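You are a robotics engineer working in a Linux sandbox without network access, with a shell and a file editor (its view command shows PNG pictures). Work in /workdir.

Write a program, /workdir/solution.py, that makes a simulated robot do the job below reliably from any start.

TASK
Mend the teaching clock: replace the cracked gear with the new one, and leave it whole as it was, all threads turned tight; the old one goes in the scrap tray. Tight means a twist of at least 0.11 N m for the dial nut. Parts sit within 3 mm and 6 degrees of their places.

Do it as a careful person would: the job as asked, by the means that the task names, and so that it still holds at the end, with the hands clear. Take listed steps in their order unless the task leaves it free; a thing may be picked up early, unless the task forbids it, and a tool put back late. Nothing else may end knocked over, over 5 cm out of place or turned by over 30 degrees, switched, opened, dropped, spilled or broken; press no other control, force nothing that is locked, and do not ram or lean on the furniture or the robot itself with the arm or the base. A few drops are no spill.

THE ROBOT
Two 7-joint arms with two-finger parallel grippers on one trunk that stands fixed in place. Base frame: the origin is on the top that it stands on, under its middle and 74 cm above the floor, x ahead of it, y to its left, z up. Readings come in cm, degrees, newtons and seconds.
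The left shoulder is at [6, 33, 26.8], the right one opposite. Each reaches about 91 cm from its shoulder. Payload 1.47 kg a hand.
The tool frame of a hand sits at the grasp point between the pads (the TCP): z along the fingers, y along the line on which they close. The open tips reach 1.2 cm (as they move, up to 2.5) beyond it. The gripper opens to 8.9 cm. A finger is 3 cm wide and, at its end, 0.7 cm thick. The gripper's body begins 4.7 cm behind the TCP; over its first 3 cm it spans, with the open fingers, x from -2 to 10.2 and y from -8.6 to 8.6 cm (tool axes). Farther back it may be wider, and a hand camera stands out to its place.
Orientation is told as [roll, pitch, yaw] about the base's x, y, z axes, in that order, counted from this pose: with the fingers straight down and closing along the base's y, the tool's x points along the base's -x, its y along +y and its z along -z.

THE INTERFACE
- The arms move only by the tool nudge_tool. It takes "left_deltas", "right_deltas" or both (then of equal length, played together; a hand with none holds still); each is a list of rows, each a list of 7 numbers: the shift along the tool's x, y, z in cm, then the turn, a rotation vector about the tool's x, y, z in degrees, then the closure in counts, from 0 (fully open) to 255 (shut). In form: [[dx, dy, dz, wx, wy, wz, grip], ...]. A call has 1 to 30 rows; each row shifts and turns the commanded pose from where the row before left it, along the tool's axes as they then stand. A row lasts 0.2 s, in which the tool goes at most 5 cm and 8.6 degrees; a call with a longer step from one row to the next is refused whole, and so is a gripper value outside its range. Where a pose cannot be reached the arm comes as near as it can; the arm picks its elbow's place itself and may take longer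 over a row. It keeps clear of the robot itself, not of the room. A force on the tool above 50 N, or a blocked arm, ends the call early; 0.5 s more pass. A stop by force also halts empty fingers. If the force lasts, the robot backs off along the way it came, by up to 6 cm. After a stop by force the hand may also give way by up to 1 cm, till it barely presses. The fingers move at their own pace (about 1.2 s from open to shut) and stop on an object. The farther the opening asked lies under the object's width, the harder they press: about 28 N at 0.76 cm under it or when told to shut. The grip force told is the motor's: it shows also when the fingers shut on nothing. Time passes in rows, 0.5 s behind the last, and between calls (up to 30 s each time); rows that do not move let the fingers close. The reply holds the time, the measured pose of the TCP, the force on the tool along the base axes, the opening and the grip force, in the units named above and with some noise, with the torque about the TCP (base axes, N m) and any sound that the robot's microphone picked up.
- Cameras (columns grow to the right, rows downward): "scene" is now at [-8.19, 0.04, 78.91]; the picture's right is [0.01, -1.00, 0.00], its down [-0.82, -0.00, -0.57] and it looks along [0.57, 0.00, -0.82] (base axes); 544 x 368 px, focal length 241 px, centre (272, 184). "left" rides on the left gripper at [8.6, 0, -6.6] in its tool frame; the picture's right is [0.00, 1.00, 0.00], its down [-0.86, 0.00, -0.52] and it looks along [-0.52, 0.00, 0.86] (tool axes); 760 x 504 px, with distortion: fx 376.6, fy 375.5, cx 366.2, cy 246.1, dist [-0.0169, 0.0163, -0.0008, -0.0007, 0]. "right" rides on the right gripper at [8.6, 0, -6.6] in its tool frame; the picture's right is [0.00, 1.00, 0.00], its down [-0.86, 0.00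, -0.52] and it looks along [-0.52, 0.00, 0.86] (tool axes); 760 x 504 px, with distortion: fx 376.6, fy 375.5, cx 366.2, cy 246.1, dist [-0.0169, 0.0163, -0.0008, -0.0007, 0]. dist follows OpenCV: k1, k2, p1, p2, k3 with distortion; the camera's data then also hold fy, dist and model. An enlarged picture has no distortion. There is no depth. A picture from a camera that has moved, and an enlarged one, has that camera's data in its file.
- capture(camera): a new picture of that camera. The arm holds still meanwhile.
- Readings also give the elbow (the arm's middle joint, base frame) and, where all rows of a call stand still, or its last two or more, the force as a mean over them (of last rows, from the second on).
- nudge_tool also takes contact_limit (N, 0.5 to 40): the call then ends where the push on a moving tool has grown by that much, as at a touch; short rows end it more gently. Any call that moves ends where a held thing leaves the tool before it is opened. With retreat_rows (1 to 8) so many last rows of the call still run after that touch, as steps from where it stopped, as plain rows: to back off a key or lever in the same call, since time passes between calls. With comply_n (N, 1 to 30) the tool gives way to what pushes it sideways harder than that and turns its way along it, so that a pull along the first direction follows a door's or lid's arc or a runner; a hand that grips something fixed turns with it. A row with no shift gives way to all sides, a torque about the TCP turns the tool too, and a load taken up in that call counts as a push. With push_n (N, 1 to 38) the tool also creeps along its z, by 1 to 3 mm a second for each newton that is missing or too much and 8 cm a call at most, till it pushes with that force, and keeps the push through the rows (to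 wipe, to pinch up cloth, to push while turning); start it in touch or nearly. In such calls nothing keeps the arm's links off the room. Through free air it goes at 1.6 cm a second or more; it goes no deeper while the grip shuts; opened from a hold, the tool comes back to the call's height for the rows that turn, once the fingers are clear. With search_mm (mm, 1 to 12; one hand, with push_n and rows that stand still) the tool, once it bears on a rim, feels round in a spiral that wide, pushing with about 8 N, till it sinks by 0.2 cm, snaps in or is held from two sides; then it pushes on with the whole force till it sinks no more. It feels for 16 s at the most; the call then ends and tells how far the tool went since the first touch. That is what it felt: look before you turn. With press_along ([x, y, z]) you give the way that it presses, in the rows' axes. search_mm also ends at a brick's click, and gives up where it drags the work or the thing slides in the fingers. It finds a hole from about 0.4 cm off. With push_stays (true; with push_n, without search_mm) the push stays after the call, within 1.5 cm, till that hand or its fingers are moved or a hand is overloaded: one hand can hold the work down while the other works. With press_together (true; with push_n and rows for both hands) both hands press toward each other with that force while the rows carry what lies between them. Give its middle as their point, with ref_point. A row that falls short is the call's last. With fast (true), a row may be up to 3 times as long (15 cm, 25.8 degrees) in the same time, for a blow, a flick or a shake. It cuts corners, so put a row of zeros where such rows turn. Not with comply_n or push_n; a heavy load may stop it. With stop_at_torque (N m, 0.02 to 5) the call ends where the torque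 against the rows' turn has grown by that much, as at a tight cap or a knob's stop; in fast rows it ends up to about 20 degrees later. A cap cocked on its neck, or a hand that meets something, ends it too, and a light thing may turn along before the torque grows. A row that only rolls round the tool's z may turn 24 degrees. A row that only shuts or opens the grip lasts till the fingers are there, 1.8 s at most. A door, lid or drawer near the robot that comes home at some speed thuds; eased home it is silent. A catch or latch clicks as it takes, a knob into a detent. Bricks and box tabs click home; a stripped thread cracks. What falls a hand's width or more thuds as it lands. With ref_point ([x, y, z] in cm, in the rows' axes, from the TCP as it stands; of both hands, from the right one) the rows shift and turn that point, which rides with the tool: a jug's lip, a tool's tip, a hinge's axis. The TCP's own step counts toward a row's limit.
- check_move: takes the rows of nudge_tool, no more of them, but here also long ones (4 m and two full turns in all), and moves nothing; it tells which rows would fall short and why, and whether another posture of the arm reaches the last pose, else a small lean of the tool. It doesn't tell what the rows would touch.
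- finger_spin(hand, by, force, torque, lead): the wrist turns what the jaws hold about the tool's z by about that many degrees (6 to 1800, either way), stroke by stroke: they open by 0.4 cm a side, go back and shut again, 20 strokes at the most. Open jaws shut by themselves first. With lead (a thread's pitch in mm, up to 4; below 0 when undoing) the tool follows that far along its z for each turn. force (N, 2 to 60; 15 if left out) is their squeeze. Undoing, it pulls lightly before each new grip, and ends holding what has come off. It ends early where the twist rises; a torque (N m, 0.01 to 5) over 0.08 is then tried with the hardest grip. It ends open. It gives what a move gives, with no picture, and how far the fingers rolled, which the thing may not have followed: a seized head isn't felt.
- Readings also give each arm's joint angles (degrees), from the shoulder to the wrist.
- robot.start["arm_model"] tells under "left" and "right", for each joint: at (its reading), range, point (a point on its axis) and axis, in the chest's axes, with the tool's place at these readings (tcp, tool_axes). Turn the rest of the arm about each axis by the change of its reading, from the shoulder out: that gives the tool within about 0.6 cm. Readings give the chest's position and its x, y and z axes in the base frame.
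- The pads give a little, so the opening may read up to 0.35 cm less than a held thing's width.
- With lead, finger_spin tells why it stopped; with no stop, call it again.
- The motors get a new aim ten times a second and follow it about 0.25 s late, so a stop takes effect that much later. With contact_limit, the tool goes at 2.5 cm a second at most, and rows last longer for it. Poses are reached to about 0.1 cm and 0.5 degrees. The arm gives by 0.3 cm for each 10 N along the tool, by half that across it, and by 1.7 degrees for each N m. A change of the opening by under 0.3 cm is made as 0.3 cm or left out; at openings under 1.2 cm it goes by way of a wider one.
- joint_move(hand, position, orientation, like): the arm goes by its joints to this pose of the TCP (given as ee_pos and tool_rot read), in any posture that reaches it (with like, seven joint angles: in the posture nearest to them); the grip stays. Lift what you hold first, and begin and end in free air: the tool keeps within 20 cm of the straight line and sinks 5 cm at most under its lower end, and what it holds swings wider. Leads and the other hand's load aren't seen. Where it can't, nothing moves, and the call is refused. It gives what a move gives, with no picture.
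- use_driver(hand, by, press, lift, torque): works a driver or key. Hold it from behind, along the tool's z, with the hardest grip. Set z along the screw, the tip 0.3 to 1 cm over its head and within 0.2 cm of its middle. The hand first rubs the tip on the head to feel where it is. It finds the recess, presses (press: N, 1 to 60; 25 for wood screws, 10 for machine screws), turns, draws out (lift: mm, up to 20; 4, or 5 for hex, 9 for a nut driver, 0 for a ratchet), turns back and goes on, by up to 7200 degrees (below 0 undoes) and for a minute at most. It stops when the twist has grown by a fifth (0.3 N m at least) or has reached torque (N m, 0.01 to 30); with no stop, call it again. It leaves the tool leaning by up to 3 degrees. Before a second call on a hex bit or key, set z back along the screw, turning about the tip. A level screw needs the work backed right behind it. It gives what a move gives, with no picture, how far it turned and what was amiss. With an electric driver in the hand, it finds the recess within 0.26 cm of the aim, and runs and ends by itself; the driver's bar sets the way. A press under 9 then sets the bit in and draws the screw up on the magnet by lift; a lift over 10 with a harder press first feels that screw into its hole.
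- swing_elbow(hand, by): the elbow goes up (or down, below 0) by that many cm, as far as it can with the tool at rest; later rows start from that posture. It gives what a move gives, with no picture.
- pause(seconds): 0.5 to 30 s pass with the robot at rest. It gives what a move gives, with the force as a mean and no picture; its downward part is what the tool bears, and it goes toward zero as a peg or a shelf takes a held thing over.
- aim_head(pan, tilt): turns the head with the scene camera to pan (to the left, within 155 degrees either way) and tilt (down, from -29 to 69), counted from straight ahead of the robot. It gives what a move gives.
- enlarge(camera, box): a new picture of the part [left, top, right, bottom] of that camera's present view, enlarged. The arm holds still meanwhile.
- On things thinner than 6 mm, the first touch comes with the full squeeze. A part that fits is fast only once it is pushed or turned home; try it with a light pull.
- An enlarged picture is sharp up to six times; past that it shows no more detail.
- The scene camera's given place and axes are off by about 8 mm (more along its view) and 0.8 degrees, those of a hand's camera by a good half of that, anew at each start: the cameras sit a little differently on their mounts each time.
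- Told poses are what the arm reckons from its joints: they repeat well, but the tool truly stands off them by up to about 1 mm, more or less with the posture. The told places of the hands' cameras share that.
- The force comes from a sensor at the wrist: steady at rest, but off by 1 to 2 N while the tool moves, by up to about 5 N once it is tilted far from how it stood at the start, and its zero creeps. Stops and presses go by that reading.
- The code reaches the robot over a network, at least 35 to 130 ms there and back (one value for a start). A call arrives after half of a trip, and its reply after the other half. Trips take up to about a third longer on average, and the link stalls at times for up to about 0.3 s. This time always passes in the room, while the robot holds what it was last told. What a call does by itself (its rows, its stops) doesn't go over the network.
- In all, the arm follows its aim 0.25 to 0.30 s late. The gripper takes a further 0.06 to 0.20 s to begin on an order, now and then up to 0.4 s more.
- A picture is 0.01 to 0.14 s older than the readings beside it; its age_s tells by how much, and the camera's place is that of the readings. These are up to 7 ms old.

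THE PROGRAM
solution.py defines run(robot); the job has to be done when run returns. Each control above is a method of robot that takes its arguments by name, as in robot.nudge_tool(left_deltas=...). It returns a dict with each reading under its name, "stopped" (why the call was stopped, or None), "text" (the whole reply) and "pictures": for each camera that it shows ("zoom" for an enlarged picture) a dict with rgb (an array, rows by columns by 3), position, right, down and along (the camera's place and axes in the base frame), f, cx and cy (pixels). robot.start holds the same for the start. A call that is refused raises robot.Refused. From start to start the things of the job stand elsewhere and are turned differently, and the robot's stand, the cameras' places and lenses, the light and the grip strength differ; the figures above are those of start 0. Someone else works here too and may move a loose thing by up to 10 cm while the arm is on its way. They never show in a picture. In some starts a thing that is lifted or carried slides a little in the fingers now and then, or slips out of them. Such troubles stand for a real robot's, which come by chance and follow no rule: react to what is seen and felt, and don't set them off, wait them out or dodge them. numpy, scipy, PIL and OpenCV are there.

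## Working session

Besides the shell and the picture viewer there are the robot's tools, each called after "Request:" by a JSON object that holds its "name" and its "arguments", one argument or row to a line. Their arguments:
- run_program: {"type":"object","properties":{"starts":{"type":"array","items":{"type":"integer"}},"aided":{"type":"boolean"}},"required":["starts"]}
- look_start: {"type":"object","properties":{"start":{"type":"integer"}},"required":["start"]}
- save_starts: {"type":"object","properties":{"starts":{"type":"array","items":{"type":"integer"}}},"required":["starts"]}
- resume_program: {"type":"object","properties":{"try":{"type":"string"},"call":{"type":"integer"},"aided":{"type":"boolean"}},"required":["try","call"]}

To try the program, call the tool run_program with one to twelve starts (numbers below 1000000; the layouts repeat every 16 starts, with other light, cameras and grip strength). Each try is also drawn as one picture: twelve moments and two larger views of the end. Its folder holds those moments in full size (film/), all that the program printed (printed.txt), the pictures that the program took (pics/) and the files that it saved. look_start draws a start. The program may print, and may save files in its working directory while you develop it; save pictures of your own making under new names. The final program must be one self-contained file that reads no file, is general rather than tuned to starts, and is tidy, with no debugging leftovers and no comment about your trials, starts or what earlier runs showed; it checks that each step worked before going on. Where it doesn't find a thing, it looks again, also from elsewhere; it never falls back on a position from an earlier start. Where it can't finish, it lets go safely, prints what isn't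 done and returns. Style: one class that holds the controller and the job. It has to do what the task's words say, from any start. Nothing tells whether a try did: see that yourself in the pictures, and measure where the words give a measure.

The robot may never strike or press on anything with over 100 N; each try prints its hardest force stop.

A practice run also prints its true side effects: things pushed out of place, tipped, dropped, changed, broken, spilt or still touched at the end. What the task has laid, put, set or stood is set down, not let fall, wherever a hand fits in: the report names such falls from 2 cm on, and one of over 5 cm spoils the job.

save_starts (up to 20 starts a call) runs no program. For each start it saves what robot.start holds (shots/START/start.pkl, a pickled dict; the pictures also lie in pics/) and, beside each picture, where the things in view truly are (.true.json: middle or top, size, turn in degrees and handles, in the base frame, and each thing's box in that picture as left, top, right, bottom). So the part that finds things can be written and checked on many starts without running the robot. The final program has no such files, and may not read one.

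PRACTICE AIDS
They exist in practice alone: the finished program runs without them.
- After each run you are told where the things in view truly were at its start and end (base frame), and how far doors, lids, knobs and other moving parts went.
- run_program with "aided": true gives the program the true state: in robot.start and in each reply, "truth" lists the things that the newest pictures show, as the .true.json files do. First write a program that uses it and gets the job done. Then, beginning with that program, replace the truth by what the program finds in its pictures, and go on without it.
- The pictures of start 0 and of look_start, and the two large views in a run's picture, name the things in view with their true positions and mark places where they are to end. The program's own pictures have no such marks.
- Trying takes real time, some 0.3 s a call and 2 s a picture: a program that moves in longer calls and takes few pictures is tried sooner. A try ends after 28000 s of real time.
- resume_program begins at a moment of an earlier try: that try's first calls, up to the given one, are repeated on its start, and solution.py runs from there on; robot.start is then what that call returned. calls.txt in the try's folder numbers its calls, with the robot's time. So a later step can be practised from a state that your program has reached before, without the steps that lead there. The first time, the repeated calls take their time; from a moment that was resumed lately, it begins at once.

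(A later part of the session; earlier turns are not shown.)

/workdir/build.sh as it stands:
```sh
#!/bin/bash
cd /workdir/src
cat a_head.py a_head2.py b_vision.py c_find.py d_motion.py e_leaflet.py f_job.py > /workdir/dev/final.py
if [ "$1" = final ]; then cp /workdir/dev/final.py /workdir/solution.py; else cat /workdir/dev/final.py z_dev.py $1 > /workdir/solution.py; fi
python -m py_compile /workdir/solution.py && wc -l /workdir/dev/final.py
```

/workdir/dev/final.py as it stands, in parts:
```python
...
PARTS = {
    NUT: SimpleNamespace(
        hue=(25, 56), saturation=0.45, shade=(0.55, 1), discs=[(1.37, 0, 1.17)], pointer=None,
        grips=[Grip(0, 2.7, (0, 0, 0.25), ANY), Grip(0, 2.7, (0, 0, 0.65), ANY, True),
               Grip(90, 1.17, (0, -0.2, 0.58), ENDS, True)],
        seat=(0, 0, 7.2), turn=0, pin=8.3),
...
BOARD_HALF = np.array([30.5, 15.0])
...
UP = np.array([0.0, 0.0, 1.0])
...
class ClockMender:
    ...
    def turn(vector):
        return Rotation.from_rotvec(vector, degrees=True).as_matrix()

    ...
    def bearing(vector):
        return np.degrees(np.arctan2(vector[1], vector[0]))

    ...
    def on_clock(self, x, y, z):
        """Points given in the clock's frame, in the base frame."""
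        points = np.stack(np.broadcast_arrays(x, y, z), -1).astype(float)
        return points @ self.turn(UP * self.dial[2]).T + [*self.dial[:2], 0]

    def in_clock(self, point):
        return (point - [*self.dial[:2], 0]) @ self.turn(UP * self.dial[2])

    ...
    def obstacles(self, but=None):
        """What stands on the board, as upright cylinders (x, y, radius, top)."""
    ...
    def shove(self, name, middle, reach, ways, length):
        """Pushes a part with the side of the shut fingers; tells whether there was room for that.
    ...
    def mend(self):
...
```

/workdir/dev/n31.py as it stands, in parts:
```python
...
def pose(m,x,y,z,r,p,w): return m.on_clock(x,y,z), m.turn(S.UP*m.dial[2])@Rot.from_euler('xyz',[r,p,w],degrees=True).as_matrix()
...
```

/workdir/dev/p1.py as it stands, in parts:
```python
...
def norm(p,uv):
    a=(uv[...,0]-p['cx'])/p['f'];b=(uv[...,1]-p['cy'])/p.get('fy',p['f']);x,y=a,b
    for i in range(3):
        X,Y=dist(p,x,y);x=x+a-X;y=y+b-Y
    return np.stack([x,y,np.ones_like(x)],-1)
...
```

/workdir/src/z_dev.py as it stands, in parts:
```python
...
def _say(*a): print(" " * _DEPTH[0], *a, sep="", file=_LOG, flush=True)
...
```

```bash
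cd /workdir; ls -t dev/x*.py | head -30 | tr '\n' ' '; for f in $(ls -t dev/x*.py | grep -v leaf | grep -v x139 | head -4); do echo; echo "## $f"; head -c 1500 $f; done; cat dev/sm.sh dev/br.sh
```

```text
dev/xleaf7.py dev/xleaf6.py dev/xleaf5.py dev/x139.py dev/xleaf4.py dev/xleaf3.py dev/xleaf2.py dev/xleaf.py dev/xplace.py dev/xdrop.py dev/x9.py dev/x1.py 
## dev/xplace.py
# dev: put parts down in awkward ways, to exercise the recovery
def dev_main(robot):
    m = ClockMender(robot); m.find_clock(); m.choose_arm(); m.survey()
    m.find_clock = m.choose_arm = m.survey = lambda: None
    D = {0: (46.6, -6), 1: (49.4, -5.8), 2: (51.1, -21.6), 6: (42.2, -10.2), 7: (49.1, -20), 10: (50.2, -23.8), 4: (51.9, -20.4), 8: (44.9, 2.2), 3: (40.2, 2.2)}
    lay = min(D, key=lambda k: np.hypot(*(m.dial[:2] - D[k])))
    todo = {0: "minute-rim-drag", 1: "nut-rim-drag", 2: "nut-side-flip", 6: "minute-rim-drag", 7: "minute-side", 10: "nut-side minute-side-wrong", 4: "nut-side-flip", 8: "minute-rim-drag"}[lay].split()
    _say("VARIANT ", todo)
    def on_side(name):
        g = m.approach(name, m.poses[name]); pose = m.poses[name]
        grip = PARTS[name].grips[0] if name == NUT else PARTS[name].grips[2]._replace(spot=(0, 0, 0.5))
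        hs = range(0, 360, 15) if name == NUT else (90, 270)
        best = min((m.grasp(grip, h, -12, 0, 1.0) for h in hs), key=lambda g: abs(m.roll_of(m.holding_pose(pose, g.hold))))
        here = m.holding_pose(pose, best.hold); m.travel((here[0] - here[1][:, 2] * 2.8, here[1]))
        assert m.close_on(name, best); m.lift()
        spot = m.on_clock(24, 1, 0)
        up = m.rolled(spot + UP * 13, 0); m.travel(up)
        axes = up[1] @ m.turn([0, 64, 0]); axes = axes if axes[2, 0] > 0 else up[1] @ m.turn([0, -64, 0])
        m.move((spot + UP * 12 - axes[:, 2] * 2.5, axes)); m.move((spot + UP * 4.2 - axes[:, 2] * 2.5, axes));
## dev/xdrop.py
# dev: let go of parts at random moments after lift-off, to exercise the recovery
def dev_main(robot):
    rng = np.random.default_rng(int(abs(np.sum(robot.start["left_ee_pos"]) + np.sum(robot.start["right_ee_pos"])) * 1000))
    st = dict(n=0, left=None, per={})
    lift, call = ClockMender.lift, ClockMender.call
    def lift2(m):
        st["left"] = None
        p = {NUT: 0.4, MINUTE: 0.6}.get(m.held, 0.12)
        if st["n"] < 5 and st["per"].get(m.held, 0) < 3 and rng.random() < p:
            st["left"] = int(rng.integers(6, 15)) if m.held in m.stack else int(rng.integers(4, 13))
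        return lift(m)
    def call2(m, control, **k):
        key = m.hand + "_deltas"
        if st["left"] is not None and control == "nudge_tool" and m.held:
            rows = k[key]
            if st["left"] < len(rows):
                rows = rows[:st["left"] + 3]
                g = int(np.interp(m.reading("opening") + 1.0, [0, 1.2, 2.28, 3.29, 5.4, 8.88], [255, 220, 190, 160, 100, 0]))
                for row in rows[max(st["left"] - 2, 0):]: row[6] = g
                k[key] = rows + [[0] * 6 + [g]] * 2; st["left"] = None; m.grip[m.hand] = g
                call(m, control, **k); _say("DROPPED ", m.held); st["n"] += 1; st["per"][m.held] = st["per"].get(m.held, 0) + 1
                raise Slipped("dev drop")
            st["left"] -= len(rows)
        elif control == "capture": st["left"] = None
        return call(m, control, **k)
    ClockMender.lift, ClockMender.call = lift2, call2
## dev/x9.py
def dev_main(robot):
    m = ClockMender(robot)
    def tr(tag):
        for t in m.state.get("truth") or []:
            if t["name"] in ("leaflet", "new gear", "hour hand", "minute hand"): print(tag, t)
    tr("start")
    m.call("pause", seconds=5)
    for m.hand in ("left", "right"):
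        m.shift(UP * (48 - m.tool()[0][2]), 4.5); m.stand_aside(45)
    m.view_of(m.call("capture", camera="scene")["pictures"]["scene"], False); tr("aside")
    m.view_of(m.call("enlarge", camera="scene", box=[150, 60, 400, 230])["pictures"]["zoom"], False)
    for m.hand, spots in (("left", [(45, 25, 46), (60, 20, 46), (55, 0, 46)]), ("right", [(35, -30, 44), (55, -25, 44), (62, -15, 44)])):
        home = m.tool()
        for spot in spots:
            spot = np.array(spot, float)
            aim = np.array([52, 0, 0]) - spot
            m.move((spot, m.facing(m.bearing(-aim))), 4.5); m.look(); tr(m.hand)
        m.move(home, 4.5)

## dev/x1.py

def restore(robot, state, layout):
    first = _pickle.load(open(f"/workdir/shots/{layout}/start.pkl", "rb"))
    for key in ("arm_model", "chest position"): robot.start.setdefault(key, first[key])
    m = ClockMender(robot); m.__dict__.update(state)
    m.find_clock = m.choose_arm = m.survey = lambda: None
    return m
def dev_main(robot):
    y = robot.start["right_ee_pos"][1]; s = 2 if robot.start["t"] > 275 and robot.start["t"] < 300 else 8 if robot.start["t"] < 275 else 0
    restore(robot, _pickle.load(open(f"/workdir/dev/state_{s}.pkl", "rb")), s).mend()
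#!/bin/bash
# summary of a run's logs
for d in /workdir/runs/$1_start*; do f=$d/log.txt
echo "$(basename $d): $(grep -c '> .*search(' $f) search, $(grep -c '> .*turn_over' $f) flip, $(grep -c '> .*tip_over' $f) tip, $(grep -c 'sear=' $f) spiral, $(grep '^> ' $f | sed 's/.*#[0-9]* //; s/put_away/-/; s/put_on/+/; s/ hand//; s/dial //; s/ gear//; s/[()]//g' | tail -n +4 | tr '\n' ' ') $(grep -o 'twist .*' $f | tr '\n' ' ') $(grep wall $f)"
grep '^! \|Traceback' $f | cut -c1-150; done
#!/bin/bash
# brief log: br.sh run from-pattern nlines
awk -v pat="$2" -v n="$3" '$0~pat{p=1} p{print; c++} c>=n{exit}' /workdir/runs/$1/log.txt | grep -v "follow_dial\|^ *\. .*[0-9]  *$" | sed 's/ q[lr][-0-9,]*//; s/the force on the tool changed.*/force/' | cut -c1-170
```

```bash
cd /workdir; cat > dev/xshove.py <<'E'

# dev: before a part is fetched, push it somewhere (mostly against the dial) and forget that
def dev_main(robot):
    rng = np.random.default_rng(int(abs(np.sum(robot.start["left_ee_pos"]) + np.sum(robot.start["right_ee_pos"])) * 1000))
    done, put_on = set(), ClockMender.put_on
    def put_on2(m, name):
        if name not in done and name not in m.strays and name not in m.stack:
            done.add(name); pose = m.poses[name]; r = PARTS[name].discs[0][0]
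            middle = pose[0] + UP * 0.3
            home = m.bearing(m.on_clock(0, 0, 0) - middle)
            for _ in range(60):
                way = m.turn(UP * (home + rng.uniform(-45, 45) if rng.random() < 0.7 else rng.uniform(0, 360)))[:, 0]
                obs = m.obstacles(name); far = np.arange(0, 9, 0.1)
                pts = [(middle, r)] + ([(middle + pose[1][:, 0] * x, 0.5) for x in (3, PARTS[name].pointer[3])] if PARTS[name].pointer else [])
                room = np.min([(np.linalg.norm((p + far[:, None] * way)[:, None, :2] - obs[:, :2], axis=2) - obs[:, 2]).min(1) - q for p, q in pts[:1]], 0)
                go = far[np.argmax(room < rng.uniform(0.05, 0.8))] if room.min() < 0.05 else 8
                end = m.in_clock(middle + way * go)
                if go > 1.5 and (abs(end[:2]) < BOARD_HALF - r).all() and m.shove(name, middle, r, [(0, way)], go + 0.95):
                    _say("SHOVED ", name, " to ", np.round(end, 1)); m.strays.discard(name); break
        return put_on(m, name)
    ClockMender.put_on = put_on2
    ClockMender(robot).mend()
E
./build.sh /workdir/dev/xshove.py
```

```text
1781 /workdir/dev/final.py
```

Request:
{"name": "run_program", "arguments": {
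  "starts": [144,145,146,147,148,149,150,152,153,156,158,159],
  "aided": true
}}

```text
start 144: the program ran to its end; ended at 536 s after 333 calls; force stops 0; side effects: none; picture: runs/045_start144/film.png
truly, at the start (base frame, cm): teaching clock dial middle [46.6, -6.0, 4.5], turned 41.0 degrees; new gear middle [65.2, 0.8, 1.9], turned 41.0 degrees; hour hand middle [47.7, -5.1, 4.9], turned 41.0 degrees; minute hand middle [43.9, -2.9, 6.3], turned 131.0 degrees; dial nut middle [46.6, -6.0, 7.8], turned 41.0 degrees; cracked gear middle [49.3, -9.2, 3.9], turned 41.0 degrees; scrap tray top [23.2, -15.6, 1.2], turned 41.0 degrees; leaflet middle [21.6, 22.1, 13.3], turned 51.0 degrees; clock lesson board middle [46.6, -6.0, 0.9], turned 41.0 degrees; scrap tray middle [23.2, -15.6, 1.9], turned 41.0 degrees
truly, at the end (base frame, cm): teaching clock dial middle [46.5, -6.0, 4.5], turned 41.0 degrees; new gear middle [49.3, -9.2, 3.9], turned 41.0 degrees; hour hand middle [47.6, -5.1, 4.9], turned 42.0 degrees; minute hand middle [44.0, -2.9, 6.3], turned 129.0 degrees; dial nut middle [46.5, -6.0, 7.8], turned -63.0 degrees; cracked gear middle [23.3, -15.5, 2.3], turned 41.0 degrees; scrap tray top [23.2, -15.6, 1.2], turned 41.0 degrees; clock lesson board middle [46.6, -6.0, 0.9], turned 41.0 degrees; scrap tray middle [23.2, -15.6, 1.9], turned 41.0 degrees; leaflet middle [21.6, 22.1, 13.3], turned 51.0 degrees
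The clock is mended; the nut took 0.18 N m.

start 145: the program ran to its end; ended at 568 s after 360 calls; force stops 0; side effects: none; picture: runs/045_start145/film.png
truly, at the start (base frame, cm): teaching clock dial middle [49.4, -5.8, 4.5], turned 91.0 degrees; new gear middle [56.0, 12.9, 1.9], turned 91.0 degrees; hour hand middle [49.3, -4.3, 4.9], turned 91.0 degrees; minute hand middle [45.3, -5.8, 6.3], turned -179.0 degrees; dial nut middle [49.4, -5.8, 7.8], turned 91.0 degrees; cracked gear middle [53.6, -5.7, 3.9], turned 91.0 degrees; scrap tray top [41.8, -29.9, 1.2], turned 91.0 degrees; leaflet middle [20.8, 0.8, 13.3], turned 91.0 degrees; scrap tray middle [41.8, -29.9, 1.9], turned 91.0 degrees; clock lesson board middle [49.4, -5.8, 0.9], turned 91.0 degrees
truly, at the end (base frame, cm): teaching clock dial middle [49.3, -5.8, 4.5], turned 91.0 degrees; new gear middle [53.6, -5.7, 3.9], turned 91.0 degrees; hour hand middle [49.4, -4.3, 4.9], turned 91.0 degrees; minute hand middle [45.3, -5.8, 6.3], turned -180.0 degrees; dial nut middle [49.3, -5.8, 7.8], turned 24.0 degrees; cracked gear middle [41.3, -29.9, 2.3], turned 94.0 degrees; scrap tray top [41.8, -29.9, 1.2], turned 91.0 degrees; clock lesson board middle [49.4, -5.8, 0.9], turned 91.0 degrees; leaflet middle [20.8, 0.8, 13.3], turned 91.0 degrees; scrap tray middle [41.8, -29.9, 1.9], turned 91.0 degrees
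The clock is mended; the nut took 0.19 N m.

start 146: the program ran to its end; ended at 500 s after 320 calls; force stops 0; side effects: none; picture: runs/045_start146/film.png
truly, at the start (base frame, cm): teaching clock dial middle [51.1, -21.6, 4.5], turned -1.0 degrees; new gear middle [69.5, -28.9, 1.9], turned -1.0 degrees; hour hand middle [52.5, -21.7, 4.9], turned -1.0 degrees; minute hand middle [51.2, -17.6, 6.3], turned 89.0 degrees; dial nut middle [51.1, -21.6, 7.8], turned -1.0 degrees; cracked gear middle [51.0, -25.8, 3.9], turned -1.0 degrees; scrap tray top [27.2, -13.3, 1.2], turned -1.0 degrees; leaflet middle [34.2, 11.7, 13.3], turned -8.0 degrees; clock lesson board middle [51.1, -21.6, 0.9], turned -1.0 degrees; scrap tray middle [27.2, -13.3, 1.9], turned -1.0 degrees
truly, at the end (base frame, cm): teaching clock dial middle [51.1, -21.6, 4.5], turned -1.0 degrees; new gear middle [51.0, -25.8, 3.9], turned -1.0 degrees; hour hand middle [52.5, -21.6, 4.9], turned -1.0 degrees; minute hand middle [51.3, -17.6, 6.3], turned 87.0 degrees; dial nut middle [51.1, -21.6, 7.8], turned -63.0 degrees; cracked gear middle [27.3, -13.2, 2.3], turned -1.0 degrees; scrap tray top [27.2, -13.2, 1.2], turned -1.0 degrees; clock lesson board middle [51.1, -21.6, 0.9], turned -1.0 degrees; scrap tray middle [27.2, -13.2, 1.9], turned -1.0 degrees; leaflet middle [34.2, 11.7, 13.3], turned -8.0 degrees
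The clock is mended; the nut took 0.18 N m.

start 147: the program ran to its end; ended at 566 s after 360 calls; force stops 0; side effects: none; picture: runs/045_start147/film.png
truly, at the start (base frame, cm): teaching clock dial middle [40.2, 2.2, 4.5], turned 137.0 degrees; new gear middle [31.4, 20.0, 1.9], turned 137.0 degrees; hour hand middle [39.1, 3.2, 4.9], turned 137.0 degrees; minute hand middle [37.4, -0.8, 6.3], turned -133.0 degrees; dial nut middle [40.2, 2.2, 7.8], turned 137.0 degrees; cracked gear middle [43.1, 5.3, 3.9], turned 137.0 degrees; scrap tray top [52.3, -20.0, 1.2], turned 137.0 degrees; scrap tray middle [52.3, -20.0, 1.9], turned 137.0 degrees; clock lesson board middle [40.2, 2.2, 0.9], turned 137.0 degrees
truly, at the end (base frame, cm): teaching clock dial middle [40.1, 2.2, 4.5], turned 137.0 degrees; new gear middle [43.0, 5.3, 3.9], turned 136.0 degrees; hour hand middle [39.1, 3.2, 4.9], turned 137.0 degrees; minute hand middle [37.3, -0.7, 6.3], turned -135.0 degrees; dial nut middle [40.1, 2.2, 7.8], turned 38.0 degrees; cracked gear middle [52.3, -20.0, 2.3], turned 137.0 degrees; scrap tray top [52.3, -20.0, 1.2], turned 137.0 degrees; clock lesson board middle [40.2, 2.2, 0.9], turned 137.0 degrees; scrap tray middle [52.3, -20.0, 1.9], turned 137.0 degrees
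The clock is mended; the nut took 0.19 N m.

start 148: the program ran to its end; ended at 565 s after 363 calls; force stops 0; side effects: none; picture: runs/045_start148/film.png
truly, at the start (base frame, cm): teaching clock dial middle [51.9, -20.4, 4.5], turned 4.0 degrees; new gear middle [70.8, -26.1, 1.9], turned 4.0 degrees; hour hand middle [53.3, -20.3, 4.9], turned 4.0 degrees; minute hand middle [51.6, -16.3, 6.3], turned 94.0 degrees; dial nut middle [51.9, -20.4, 7.8], turned 4.0 degrees; cracked gear middle [52.2, -24.6, 3.9], turned 4.0 degrees; scrap tray top [27.4, -14.0, 1.2], turned 4.0 degrees; leaflet middle [37.6, 9.7, 13.3], turned -3.0 degrees; scrap tray middle [27.4, -14.0, 1.9], turned 4.0 degrees; clock lesson board middle [51.9, -20.4, 0.9], turned 4.0 degrees
truly, at the end (base frame, cm): teaching clock dial middle [51.8, -20.4, 4.5], turned 4.0 degrees; new gear middle [52.1, -24.6, 3.9], turned 11.0 degrees; hour hand middle [53.3, -20.3, 4.9], turned 4.0 degrees; minute hand middle [51.5, -16.4, 6.3], turned 94.0 degrees; dial nut middle [51.8, -20.4, 7.8], turned -125.0 degrees; cracked gear middle [27.5, -13.9, 2.3], turned 5.0 degrees; scrap tray top [27.4, -14.0, 1.2], turned 4.0 degrees; clock lesson board middle [51.9, -20.4, 0.9], turned 4.0 degrees; scrap tray middle [27.4, -14.0, 1.9], turned 4.0 degrees; leaflet middle [37.6, 9.7, 13.3], turned -3.0 degrees
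The clock is mended; the nut took 0.18 N m.

start 149: the program ran to its end; ended at 534 s after 348 calls; force stops 0; side effects: none; picture: runs/045_start149/film.png
truly, at the start (base frame, cm): teaching clock dial middle [58.8, -21.2, 4.5], turned 6.0 degrees; new gear middle [78.0, -26.1, 1.9], turned 6.0 degrees; hour hand middle [60.3, -21.1, 4.9], turned 6.0 degrees; minute hand middle [58.4, -17.2, 6.3], turned 96.0 degrees; dial nut middle [58.8, -21.2, 7.8], turned 6.0 degrees; cracked gear middle [59.3, -25.4, 3.9], turned 6.0 degrees; scrap tray top [34.1, -16.0, 1.2], turned 6.0 degrees; leaflet middle [37.8, 13.3, 13.3], turned -11.0 degrees; scrap tray middle [34.1, -16.0, 1.9], turned 6.0 degrees; clock lesson board middle [58.8, -21.2, 0.9], turned 6.0 degrees
truly, at the end (base frame, cm): teaching clock dial middle [58.8, -21.2, 4.5], turned 6.0 degrees; new gear middle [59.3, -25.3, 3.9], turned 7.0 degrees; hour hand middle [60.2, -21.0, 4.9], turned 6.0 degrees; minute hand middle [58.4, -17.2, 6.3], turned 96.0 degrees; dial nut middle [58.8, -21.2, 7.8], turned -109.0 degrees; cracked gear middle [34.1, -16.1, 2.3], turned 7.0 degrees; scrap tray top [34.1, -16.0, 1.2], turned 6.0 degrees; clock lesson board middle [58.8, -21.2, 0.9], turned 6.0 degrees; scrap tray middle [34.1, -16.0, 1.9], turned 6.0 degrees; leaflet middle [37.8, 13.3, 13.3], turned -11.0 degrees
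The clock is mended; the nut took 0.19 N m.

start 150: the program ran to its end; ended at 593 s after 360 calls; force stops 0; side effects: none; picture: runs/045_start150/film.png
truly, at the start (base frame, cm): teaching clock dial middle [42.2, -10.2, 4.5], turned 44.0 degrees; new gear middle [60.4, -2.3, 1.9], turned 44.0 degrees; hour hand middle [43.3, -9.2, 4.9], turned 44.0 degrees; minute hand middle [39.4, -7.3, 6.3], turned 134.0 degrees; dial nut middle [42.2, -10.2, 7.8], turned 44.0 degrees; cracked gear middle [45.2, -13.2, 3.9], turned 44.0 degrees; scrap tray top [19.5, -21.2, 1.2], turned 44.0 degrees; clock lesson board middle [42.2, -10.2, 0.9], turned 44.0 degrees; leaflet middle [22.7, 19.6, 13.3], turned 62.0 degrees; scrap tray middle [19.5, -21.2, 1.9], turned 44.0 degrees
truly, at the end (base frame, cm): teaching clock dial middle [42.2, -10.2, 4.5], turned 44.0 degrees; new gear middle [45.1, -13.2, 3.9], turned 47.0 degrees; hour hand middle [43.2, -9.2, 4.9], turned 44.0 degrees; minute hand middle [39.4, -7.3, 6.3], turned 132.0 degrees; dial nut middle [42.2, -10.2, 7.8], turned 26.0 degrees; cracked gear middle [19.7, -21.0, 2.3], turned 44.0 degrees; scrap tray top [19.5, -21.2, 1.2], turned 44.0 degrees; clock lesson board middle [42.2, -10.2, 0.9], turned 44.0 degrees; scrap tray middle [19.5, -21.2, 1.9], turned 44.0 degrees; leaflet middle [22.7, 19.6, 13.3], turned 62.0 degrees
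The clock is mended; the nut took 0.18 N m.

start 152: the program ran to its end; ended at 556 s after 369 calls; force stops 0; side effects: none; picture: runs/045_start152/film.png
truly, at the start (base frame, cm): teaching clock dial middle [44.9, 2.2, 4.5], turned 49.0 degrees; new gear middle [62.2, 11.7, 1.9], turned 49.0 degrees; hour hand middle [45.8, 3.3, 4.9], turned 49.0 degrees; minute hand middle [41.8, 4.8, 6.3], turned 139.0 degrees; dial nut middle [44.9, 2.2, 7.8], turned 49.0 degrees; cracked gear middle [48.1, -0.6, 3.9], turned 49.0 degrees; scrap tray top [23.2, -10.9, 1.2], turned 49.0 degrees; leaflet middle [28.5, 30.5, 13.3], turned 46.0 degrees; clock lesson board middle [44.9, 2.2, 0.9], turned 49.0 degrees
truly, at the end (base frame, cm): teaching clock dial middle [44.8, 2.2, 4.5], turned 49.0 degrees; new gear middle [48.0, -0.6, 3.9], turned 50.0 degrees; hour hand middle [45.8, 3.3, 4.9], turned 49.0 degrees; minute hand middle [41.8, 4.9, 6.3], turned 139.0 degrees; dial nut middle [44.8, 2.2, 7.8], turned 0.0 degrees; cracked gear middle [23.0, -10.8, 2.3], turned 51.0 degrees; scrap tray top [23.1, -10.8, 1.2], turned 49.0 degrees; clock lesson board middle [44.8, 2.2, 0.9], turned 49.0 degrees; scrap tray middle [23.1, -10.8, 1.9], turned 49.0 degrees; leaflet middle [28.5, 30.5, 13.3], turned 46.0 degrees
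The clock is mended; the nut took 0.19 N m.

start 153: the program ran to its end; ended at 400 s after 241 calls; force stops 0; side effects: none; picture: runs/045_start153/film.png
truly, at the start (base frame, cm): teaching clock dial middle [54.3, 2.6, 4.5], turned 46.0 degrees; hour hand middle [55.8, 2.5, 4.9], turned -6.0 degrees; minute hand middle [57.5, 5.1, 6.3], turned 38.0 degrees; dial nut middle [54.3, 2.6, 7.8], turned 46.0 degrees; cracked gear middle [57.3, -0.3, 3.9], turned 46.0 degrees; scrap tray top [31.8, -9.0, 1.2], turned 46.0 degrees; scrap tray middle [31.8, -9.0, 1.9], turned 46.0 degrees; clock lesson board middle [54.3, 2.6, 0.9], turned 46.0 degrees; leaflet middle [76.4, 14.5, 10.1], turned -174.0 degrees
truly, at the end (base frame, cm): teaching clock dial middle [54.3, 2.7, 4.5], turned 46.0 degrees; small gear middle [54.3, 2.7, 3.3], turned -5.0 degrees; new gear middle [57.3, -0.3, 3.9], turned 51.0 degrees; hour hand middle [39.2, -16.7, 1.9], turned 46.0 degrees; minute hand middle [61.5, 18.4, 1.3], turned 136.0 degrees; dial nut middle [44.8, -10.3, 1.4], turned -170.0 degrees; cracked gear middle [31.9, -9.0, 2.3], turned 45.0 degrees; leaflet middle [76.2, 13.8, 10.1], turned -176.0 degrees; clock lesson board middle [54.3, 2.7, 0.9], turned 46.0 degrees; scrap tray middle [31.9, -9.0, 1.9], turned 46.0 degrees
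Not finished: it found no way there; nothing moved. Not mounted rightly: hour hand, minute hand, dial nut. The cracked gear is in the tray.

start 156: the program ran to its end; ended at 564 s after 347 calls; force stops 0; side effects: none; picture: runs/045_start156/film.png
truly, at the start (base frame, cm): teaching clock dial middle [36.9, 2.8, 4.5], turned 135.0 degrees; new gear middle [28.9, 20.9, 1.9], turned 135.0 degrees; hour hand middle [35.9, 3.8, 4.9], turned 135.0 degrees; minute hand middle [34.0, -0.1, 6.3], turned -135.0 degrees; dial nut middle [36.9, 2.8, 7.8], turned 135.0 degrees; cracked gear middle [39.9, 5.8, 3.9], turned 135.0 degrees; scrap tray top [48.1, -19.9, 1.2], turned 135.0 degrees; scrap tray middle [48.1, -19.9, 1.9], turned 135.0 degrees; leaflet middle [21.6, -24.4, 13.3], turned 136.0 degrees; clock lesson board middle [36.9, 2.8, 0.9], turned 135.0 degrees
truly, at the end (base frame, cm): teaching clock dial middle [37.0, 2.7, 4.5], turned 135.0 degrees; new gear middle [40.0, 5.6, 3.9], turned 135.0 degrees; hour hand middle [36.0, 3.7, 4.9], turned 135.0 degrees; minute hand middle [34.1, -0.1, 6.3], turned -137.0 degrees; dial nut middle [37.0, 2.7, 7.8], turned -40.0 degrees; cracked gear middle [48.1, -20.1, 2.3], turned 136.0 degrees; scrap tray top [48.2, -20.0, 1.2], turned 134.0 degrees; clock lesson board middle [37.0, 2.7, 0.9], turned 135.0 degrees; leaflet middle [21.6, -24.4, 13.3], turned 136.0 degrees; scrap tray middle [48.2, -20.0, 1.9], turned 134.0 degrees
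The clock is mended; the nut took 0.18 N m.

start 158: the program ran to its end; ended at 615 s after 383 calls; force stops 0; side effects: none; picture: runs/045_start158/film.png
truly, at the start (base frame, cm): teaching clock dial middle [55.1, 5.6, 4.5], turned 50.0 degrees; new gear middle [72.5, 15.2, 1.9], turned 50.0 degrees; hour hand middle [56.1, 6.7, 4.9], turned 50.0 degrees; minute hand middle [52.0, 8.2, 6.3], turned 140.0 degrees; dial nut middle [55.1, 5.6, 7.8], turned 50.0 degrees; cracked gear middle [58.3, 2.9, 3.9], turned 50.0 degrees; scrap tray top [33.5, -7.5, 1.2], turned 50.0 degrees; leaflet middle [21.6, 20.9, 13.3], turned 54.0 degrees; clock lesson board middle [55.1, 5.6, 0.9], turned 50.0 degrees; scrap tray middle [33.5, -7.5, 1.9], turned 50.0 degrees
truly, at the end (base frame, cm): teaching clock dial middle [55.1, 5.6, 4.5], turned 50.0 degrees; new gear middle [58.4, 2.9, 3.9], turned 53.0 degrees; hour hand middle [56.0, 6.8, 4.9], turned 53.0 degrees; minute hand middle [52.1, 8.3, 6.3], turned 138.0 degrees; dial nut middle [55.1, 5.6, 7.8], turned -35.0 degrees; cracked gear middle [33.4, -7.3, 2.3], turned 51.0 degrees; scrap tray top [33.5, -7.5, 1.2], turned 50.0 degrees; clock lesson board middle [55.1, 5.6, 0.9], turned 50.0 degrees; scrap tray middle [33.5, -7.5, 1.9], turned 50.0 degrees; leaflet middle [21.6, 20.9, 13.3], turned 54.0 degrees
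The clock is mended; the nut took 0.18 N m.

start 159: the program ran to its end; ended at 571 s after 371 calls; force stops 0; side effects: none; picture: runs/045_start159/film.png
truly, at the start (base frame, cm): teaching clock dial middle [55.6, 6.0, 4.5], turned 48.0 degrees; new gear middle [73.1, 15.2, 1.9], turned 48.0 degrees; hour hand middle [56.5, 7.1, 4.9], turned 48.0 degrees; minute hand middle [52.5, 8.7, 6.3], turned 138.0 degrees; dial nut middle [55.6, 6.0, 7.8], turned 48.0 degrees; cracked gear middle [58.7, 3.3, 3.9], turned 48.0 degrees; scrap tray top [33.6, -6.6, 1.2], turned 48.0 degrees; leaflet middle [20.6, 24.7, 13.3], turned 46.0 degrees; clock lesson board middle [55.6, 6.0, 0.9], turned 48.0 degrees; scrap tray middle [33.6, -6.6, 1.9], turned 48.0 degrees
truly, at the end (base frame, cm): teaching clock dial middle [55.5, 6.0, 4.5], turned 48.0 degrees; new gear middle [58.7, 3.2, 3.9], turned 45.0 degrees; hour hand middle [56.5, 7.1, 4.9], turned 48.0 degrees; minute hand middle [52.4, 8.6, 6.3], turned 139.0 degrees; dial nut middle [55.5, 6.0, 7.8], turned -46.0 degrees; cracked gear middle [33.5, -6.7, 2.3], turned 49.0 degrees; scrap tray top [33.6, -6.6, 1.2], turned 48.0 degrees; clock lesson board middle [55.5, 6.0, 0.9], turned 48.0 degrees; scrap tray middle [33.6, -6.6, 1.9], turned 48.0 degrees; leaflet middle [20.7, 24.7, 13.3], turned 46.0 degrees
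The clock is mended; the nut took 0.18 N m.
```

```bash
cd /workdir; grep -ac SHOVED runs/045_start*/log.txt | tr '\n' ' '; echo; grep -a -B32 -m1 'refused' runs/045_start153/log.txt | cut -c1-260; grep -a 'SHOVED\|free_place' runs/045_start153/log.txt
```

```text
runs/045_start144/log.txt:4 runs/045_start145/log.txt:4 runs/045_start146/log.txt:4 runs/045_start147/log.txt:4 runs/045_start148/log.txt:4 runs/045_start149/log.txt:4 runs/045_start150/log.txt:4 runs/045_start152/log.txt:4 runs/045_start153/log.txt:1 runs/045_start156/log.txt:4 runs/045_start158/log.txt:4 runs/045_start159/log.txt:3 
   . #186 t=320.0 n2  <-0.29 -3.79 8.32|179.5 -11.9 -59.5> roll 19 F[0.3, -0.9, -0.1] Mz 0.02 op 1.60 ql42,29,-8,106,1,34,20  
   = check_hold() (v31,True) hold [-0.28 -0.11  3.7 ] [  6.5  -9.1 -59.7] at <0.03 -4.17 4.64|-0.8 -1.1 0.4>
   = follow_dial(v31) None dial [54.42  2.72 45.78]
   . #189 t=321.1 n1  <-0.26 -3.89 8.27|179.2 -10.8 -60.1> roll 19 F[-0.2, -1.1, 0.2] Mz 0.03 op 1.60 ql41,30,-8,105,2,35,19  
  = line_up True
  . #190 t=322.7 n14 cont=4 <-0.22 -3.89 7.91|179.2 -10.8 -60.1> roll 19 F[-0.4, -1.0, 0.7] Mz 0.03 op 1.60 ql41,30,-8,105,2,35,19 STOP the force on the tool changed by as mu 
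  . #191 t=323.5 n1  <-0.20 -3.84 8.33|179.3 -10.8 -60.1> roll 19 F[0.1, -0.9, 0.0] Mz 0.02 op 1.60 ql41,30,-8,105,2,35,19  
  > t=324 #191 line_up(arr)
   = check_hold() (v33,True) hold [-0.24 -0.04  3.6 ] [  6.3  -9.1 -59.7] at <0.02 -4.23 4.75|-0.1 -0.3 -0.2>
   = follow_dial(v33) None dial [54.42  2.7  45.78]
   . #194 t=324.6 n1  <-0.21 -3.87 8.24|179.1 -10.3 -60.1> roll 19 F[0.1, -0.7, 0.0] Mz 0.02 op 1.60 ql40,30,-8,104,2,36,18  
   . #195 t=325.4 n1  <-0.20 -3.86 8.24|178.6 -10.5 -59.4> roll 19 F[0.0, -0.9, -0.2] Mz 0.03 op 1.60 ql40,30,-7,105,2,35,19  
   . #196 t=326.3 n1  <-0.19 -3.70 8.22|179.2 -10.8 -60.0> roll 19 F[0.0, -1.1, 0.2] Mz 0.04 op 1.60 ql41,30,-8,105,2,35,19  
   . #197 t=327.1 n1  <-0.20 -3.90 8.25|179.1 -10.3 -60.1> roll 19 F[0.1, -1.0, 0.2] Mz 0.03 op 1.60 ql40,30,-7,104,2,36,18  
   . #198 t=327.9 n1  <-0.27 -3.86 8.23|179.1 -10.3 -59.5> roll 19 F[0.0, -0.7, 0.2] Mz 0.01 op 1.60 ql41,30,-8,104,2,36,19  
  = line_up True
  . #199 t=330.8 n14 cont=4 <-0.27 -3.84 6.91|179.1 -10.3 -59.6> roll 19 F[-0.1, -0.9, 0.0] Mz 0.02 op 1.60 ql40,32,-7,105,2,34,19 STOP the force on the tool changed by as mu 
  . #200 t=348.0 n3 push=7sear=3 <-0.42 -3.71 6.39|-179.2 -12.5 -60.0> roll 19 F[-3.2, 6.4, 6.7] Mz 0.04 op 1.60 ql42,31,-9,107,-1,31,22  
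  . #201 t=349.2 n3 cont=4 <-0.41 -3.71 6.39|-179.2 -12.5 -60.0> roll 19 F[-0.6, -0.7, 0.8] Mz 0.04 op 1.60 ql42,31,-9,107,-1,31,22 STOP the force on the tool changed by as mu 
 = slide_on True
 . #202 t=350.4 n1  <-0.41 -3.71 6.38|-179.2 -12.5 -60.0> roll 19 F[0.0, -0.9, 0.0] Mz 0.05 op 2.92 ql42,31,-9,107,-1,31,22  
 . #203 t=351.4 n2  <-0.74 -3.15 9.08|-179.2 -12.5 -60.0> roll 19 F[0.3, -0.8, -0.1] Mz 0.04 op 2.92 ql43,28,-9,108,-2,34,22  
 > t=351 #203 check_clock()
  = follow_dial(v35) None dial [54.36  2.76 45.66]
  = look_for(new gear,v35,<-0.00 -4.20 2.80|0.0 0.0 0.0>,(0.04,0.04,0.40,1.50)) (<-0.01 -4.20 2.76|-1.7 -0.8 1.0>,0.99)
 = check_clock None misfits set()
 > t=351 #204 true_up(new gear)
. #205 t=352.6 n2  <-0.75 -3.26 13.22|-179.2 -12.5 -59.9> roll 19 F[-0.1, -0.9, -0.1] Mz 0.05 op 0.00 ql43,24,-9,106,-2,39,22  
? left hand out of reach, approached as far as the arm can: row 10 (row 10: the arm would meet the other arm; short by 2.8 cm and 1.0 degrees)
. #206 t=355.3 n10  <-27.36 -5.29 13.17|179.8 -1.3 -57.8> roll 46 F[0.0, -0.7, 0.2] Mz 0.02 op 0.00 ql60,35,-1,84,-0,60,46  
? left hand out of reach, approached as far as the arm can: row 1 (row 1: the arm would meet the other arm; short by 2.7 cm and 0.0 degrees)
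. #207 t=356.1 n4  <-27.33 -5.28 13.16|179.8 -1.3 -57.8> roll 46 F[0.1, -0.6, 0.2] Mz 0.02 op 0.00 ql60,35,-1,84,-0,60,46  
! #208 refused joint_move {'position': [37.2, -22.7, 24.0], 'orientation': [0.0, 0.0, 167.8], 'like': [60.8, 10.0, 0.0, 90.0, 0.0, 80.0, 0.0]}: it found no way there; nothing moved
  = free_place(dial nut,()) <-16.07 -2.17 0.80|0.0 0.0 0.0>
 = free_place(minute hand) <16.33 1.81 0.80|0.0 0.0 90.0>
  = free_place(minute hand,()) <16.30 1.76 0.80|0.0 0.0 90.0>
 = free_place(hour hand) <-25.91 -2.57 0.80|0.0 0.0 0.0>
  = free_place(hour hand,()) <-25.93 -2.56 0.80|0.0 0.0 0.0>
SHOVED new gear to [25.2 -6.1  1.1]
```

```bash
cd /workdir; bash dev/sm.sh 045 | cut -c1-220
```

```text
045_start144: 1 search, 0 flip, 0 tip, 0 spiral, -nut -minute -hour -cracked +new +hour +minute +nut withdraw  twist 0.180  wall 2104
045_start145: 1 search, 0 flip, 0 tip, 1 spiral, -nut -minute -hour -cracked +new +hour +minute +nut withdraw  twist 0.190  wall 2148
045_start146: 0 search, 0 flip, 0 tip, 3 spiral, -nut -minute -hour -cracked +new +hour +minute +nut withdraw  twist 0.180  wall 2062
045_start147: 1 search, 0 flip, 0 tip, 2 spiral, -nut -minute -hour -cracked +new +hour +minute +nut withdraw  twist 0.190  wall 2204
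045_start148: 2 search, 0 flip, 0 tip, 0 spiral, -nut note_loss -nut -minute -hour -cracked +new +hour +minute +nut withdraw  twist 0.180  wall 2129
! put_away Slipped('a part slipped out of the fingers')
045_start149: 1 search, 0 flip, 0 tip, 1 spiral, -nut -minute -hour -cracked +new +hour +minute +nut withdraw  twist 0.190  wall 2075
045_start150: 2 search, 0 flip, 0 tip, 0 spiral, -nut -minute -hour -cracked +new +hour +minute +nut withdraw  twist 0.180  wall 2173
045_start152: 1 search, 0 flip, 0 tip, 2 spiral, -nut -minute -hour -cracked +new +hour +minute +nut withdraw  twist 0.190  wall 2184
045_start153: 0 search, 0 flip, 0 tip, 1 spiral, -nut -minute -hour -cracked +new withdraw   wall 1656
! #208 refused joint_move {'position': [37.2, -22.7, 24.0], 'orientation': [0.0, 0.0, 167.8], 'like': [60.8, 10.0, 0.0, 90.0, 0.0, 80.0, 0.0]}: it fou
045_start156: 1 search, 0 flip, 0 tip, 0 spiral, -nut -minute -hour -cracked +new +hour +minute +nut withdraw  twist 0.180  wall 2247
045_start158: 2 search, 0 flip, 0 tip, 2 spiral, -nut -minute -hour -cracked +new +hour +minute note_loss +minute +nut withdraw  twist 0.180  wall 2312
! put_on Slipped('a part slipped out of the fingers')
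045_start159: 1 search, 0 flip, 0 tip, 3 spiral, -nut -minute -hour -cracked note_block +new +hour +minute +nut withdraw  twist 0.180  wall 2187
```

```bash
cd /workdir; grep -a '^ *? ' runs/045_start*/log.txt | sed 's/hand out of reach, approached as far as the arm can//' | cut -c1-170; grep -a -B12 -A6 -m1 'Blocked' runs/045_start159/log.txt | cut -c1-230; grep -a 'free_place(hour hand)' runs/044_start*/log.txt | cut -c1-110
```

```text
runs/045_start153/log.txt:? left : row 10 (row 10: the arm would meet the other arm; short by 2.8 cm and 1.0 degrees)
runs/045_start153/log.txt:? left : row 1 (row 1: the arm would meet the other arm; short by 2.7 cm and 0.0 degrees)
runs/045_start153/log.txt: ? left : row 1 (row 1: the arm would meet the other arm; short by 1.4 cm and 0.0 degrees)
runs/045_start153/log.txt: ? left : row 1 (row 1: the arm would meet the other arm; short by 3.8 cm and 0.0 degrees)
runs/045_start153/log.txt:  ? left : row 1 (row 1: the arm would meet the other arm; short by 4.5 cm and 0.0 degrees)
runs/044_start137/log.txt: = free_place(hour hand) <-21.03 -5.38 0.80|0.0 0.0 0.0>
runs/044_start139/log.txt: = free_place(hour hand) <21.66 2.33 0.80|0.0 0.0 0.0>
runs/044_start153/log.txt: = free_place(hour hand) <-25.95 -2.57 0.80|0.0 0.0 0.0>
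runs/044_start155/log.txt: = free_place(hour hand) <21.70 2.19 0.80|0.0 0.0 0.0>
runs/044_start169/log.txt: = free_place(hour hand) <-25.49 -2.83 0.80|0.0 0.0 0.0>
runs/044_start171/log.txt: = free_place(hour hand) <21.71 2.00 0.80|0.0 0.0 0.0>
runs/044_start185/log.txt: = free_place(hour hand) <-25.91 -2.60 0.80|0.0 0.0 0.0>
runs/044_start187/log.txt: = free_place(hour hand) <21.68 1.77 0.80|0.0 0.0 0.0>
runs/044_start201/log.txt: = free_place(hour hand) <-25.91 -2.61 0.80|0.0 0.0 0.0>
runs/044_start203/log.txt: = free_place(hour hand) <21.74 2.03 0.80|0.0 0.0 0.0>
runs/044_start217/log.txt: = free_place(hour hand) <-25.89 -2.63 0.80|0.0 0.0 0.0>
runs/044_start219/log.txt: = free_place(hour hand) <21.66 2.17 0.80|0.0 0.0 0.0>
```

```bash
cd /workdir; grep -a -B16 -A8 -m1 '> .*note_block' runs/045_start159/log.txt | cut -c1-230; grep -a -A12 'refused' runs/045_start153/log.txt | cut -c1-200; grep -a -A22 'put_on(hour' runs/044_start153/log.txt | grep -a '^ *\.' | cut -c1-150 | head -5
```

```text
 > t=197 #131 scrap()
  . #132 t=199.8 n9  <-23.83 7.71 13.18|179.8 -0.1 -44.0> roll 59 F[0.3, -0.3, 0.1] Mz 0.01 op 1.56 ql58,10,-3,122,1,48,59  
  = check_hold() (v22,True) hold [0.12 0.06 3.22] [  2.7  -2.6 -45. ] at <-23.79 7.58 9.97|3.2 1.4 1.1>
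  = find_tray((v22)) [33.39 -6.81  1.2 ]
  > t=200 #134 lower(<-24.25 8.00 1.20|0.0 0.0 1.1>)
   . #135 t=201.0 n1  <-24.36 8.32 13.21|178.8 -3.6 -43.9> roll 60 F[0.6, -0.3, -0.1] Mz 0.02 op 1.56 ql59,7,-2,126,-3,44,63  
   . #136 t=202.0 n2  <-24.38 8.19 7.57|178.7 -3.2 -43.8> roll 60 F[0.4, -0.4, 0.2] Mz 0.02 op 1.56 ql62,14,-6,128,-1,36,62  
   . #137 t=204.1 n7 cont=5 <-24.39 8.36 5.11|178.3 -3.0 -44.4> roll 60 F[0.6, -0.1, 0.1] Mz 0.02 op 1.56 ql62,17,-5,129,-0,31,61  
   . #138 t=206.2 n9 cont=3 <-24.38 8.34 4.45|178.3 -3.5 -43.9> roll 60 F[0.5, -0.3, 0.7] Mz 0.03 op 1.56 ql62,18,-6,129,-1,30,62 STOP the force on the tool changed by as mu 
   . #139 t=207.4 n1  <-24.38 8.34 4.44|178.3 -3.5 -43.9> roll 60 F[0.3, -0.1, 0.2] Mz 0.03 op 2.88 ql62,18,-6,129,-1,30,62  
   . #140 t=208.5 n2  <-24.48 8.52 7.18|178.3 -3.6 -43.9> roll 60 F[0.5, -0.1, 0.2] Mz 0.01 op 2.88 ql62,14,-6,129,-2,34,62  
   = look_for(cracked gear,v24,<-24.25 8.01 1.20|0.0 0.0 1.1>,(0.60,0.60,0.04,2)) (<-24.19 8.05 1.20|-0.8 -0.8 0.8>,0.98)
  = lower True
. #142 t=209.9 n3  <-24.45 8.47 13.27|178.7 -3.6 -43.9> roll 60 F[0.4, -0.4, 0.0] Mz 0.02 op 0.00 ql62,7,-6,126,-3,44,63  
. #143 t=213.6 n15  <14.09 -8.79 13.18|179.7 0.0 -64.8> roll 2 F[0.6, -0.3, 0.3] Mz 0.01 op 0.00 ql24,53,-10,54,9,74,-1  
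. #144 t=217.6 n20 cont=6 <14.19 -8.87 6.23|179.8 -0.4 -64.7> roll 2 F[0.3, -0.6, -0.2] Mz 0.01 op 0.00 ql24,56,-10,60,9,64,-2 STOP the arm was blocked (upper arm on some 
> t=218 #144 note_block()
 . #145 t=218.8 n3  <14.10 -8.87 13.19|179.7 -0.2 -64.7> roll 2 F[0.4, -0.2, -0.3] Mz 0.03 op 0.00 ql24,53,-10,54,8,73,-1  
 . #146 t=220.4 n5  <6.68 8.86 13.15|179.7 -0.5 -64.7> roll 2 F[0.2, -0.3, 0.0] Mz 0.01 op 0.00 ql30,12,-11,119,4,49,-0  
> t=220 #146 put_on(new gear)
 > t=220 #146 approach(new gear,<-0.00 -4.20 2.80|0.0 0.0 0.0>)
  . #147 t=222.6 n7  <17.95 -5.81 13.13|-179.9 -11.9 -59.9> roll 3 F[-0.1, -0.4, 0.4] Mz 0.02 op 3.00 ql23,38,-10,83,8,48,-1  
  . #148 t=225.7 n12 cont=6 <18.08 -5.55 7.09|-179.9 -11.8 -59.9> roll 3 F[0.6, -0.1, 0.2] Mz 0.02 op 3.00 ql24,43,-11,86,10,40,-2  
  = look_for(new gear,v25,<18.55 -6.62 0.80|0.0 0.0 0.0>,(0.60,0.60,0.04,2)) (<18.50 -7.00 0.83|-0.9 -0.3 1.2>,0.99)
 = approach grasp(r0 w1.6 (0, 0, 0.8) c12 o3.0 hold[-0.23 -0.    3.64][-170.   -6.  -61.])
! #208 refused joint_move {'position': [37.2, -22.7, 24.0], 'orientation': [0.0, 0.0, 167.8], 'like': [60.8, 10.0, 0.0, 90.0, 0.0, 80.0, 0.0]}: it found no way there; nothing moved
> t=356 #208 withdraw()
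 . #209 t=357.9 n1  <-27.35 -5.33 13.21|-180.0 -1.2 -57.8> roll 46 F[0.2, -0.8, 0.5] Mz 0.02 op 4.56 ql60,35,-1,84,-0,60,47  
 ? left hand out of reach, approached as far as the arm can: row 1 (row 1: the arm would meet the other arm; short by 1.4 cm and 0.0 degrees)
 . #210 t=358.8 n2  <-27.36 -5.32 13.20|-180.0 -1.2 -57.8> roll 46 F[0.1, -0.8, 0.3] Mz 0.02 op 4.56 ql60,35,-1,84,-0,60,47  
 ? left hand out of reach, approached as far as the arm can: row 1 (row 1: the arm would meet the other arm; short by 3.8 cm and 0.0 degrees)
 . #211 t=359.6 n5  <-27.35 -5.33 13.31|-180.0 -1.2 -57.8> roll 46 F[0.0, -0.6, 0.2] Mz 0.01 op 4.56 ql60,35,-1,84,-0,60,47  
 > t=360 #211 return_leaflet()
  ? left hand out of reach, approached as far as the arm can: row 1 (row 1: the arm would meet the other arm; short by 4.5 cm and 0.0 degrees)
  . #212 t=360.4 n7  <-27.35 -5.33 13.29|-180.0 -1.2 -57.8> roll 46 F[0.1, -0.7, 0.2] Mz 0.01 op 4.56 ql60,35,-1,84,-0,60,47  
  . #213 t=364.2 n16  <23.67 28.88 46.11|180.0 -1.2 -57.9> roll -21 F[0.3, -1.2, -0.3] Mz 0.02 op 4.56 ql27,-1,-36,80,-0,100,-21  
  . #214 t=365.6 n0  <-0.77 -28.18 28.73|95.8 -30.9 58.3> roll 12 F[0.6, 0.1, -2.7] Mz 0.00 op 0.32 qr40,40,-40,115,-13,-57,-28  
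  . #215 t=367.0 n0  <3.52 -16.17 28.94|96.2 -30.9 53.1> roll -3 F[0.9, 0.0, -2.7] Mz 0.03 op 0.32 qr67,39,-45,120,17,-49,-42  
  . #209 t=348.8 n2  <-0.10 -4.26 13.24|179.5 9.7 -120.2> roll -41 F[0.0, -0.6, 0.0] Mz 0.00 op 3.59 ql29,40,9,75,-12,74,-34  
  . #210 t=352.7 n16  <-26.06 -2.77 13.11|-179.7 -1.0 0.3> roll 104 F[0.1, -0.5, -0.4] Mz 0.02 op 3.59 ql62,31,-4,90,2,59,103  
  . #211 t=355.9 n13 cont=6 <-26.09 -2.69 6.85|-179.9 -0.7 0.3> roll 104 F[0.2, -0.9, 0.2] Mz 0.01 op 3.59 ql61,36,-4,94,2,50,103  
  . #213 t=358.1 n7 cont=5 <-26.12 -2.55 4.16|-179.9 -0.7 0.3> roll 104 F[0.0, -0.8, 0.4] Mz 0.01 op 3.59 ql61,38,-4,95,2,47,103  
  . #214 t=359.6 n1  <-26.10 -2.56 4.16|-179.9 -0.7 -0.2> roll 103 F[-0.1, -0.8, 0.0] Mz 0.01 op 2.21 ql61,38,-4,95,2,47,102  
```

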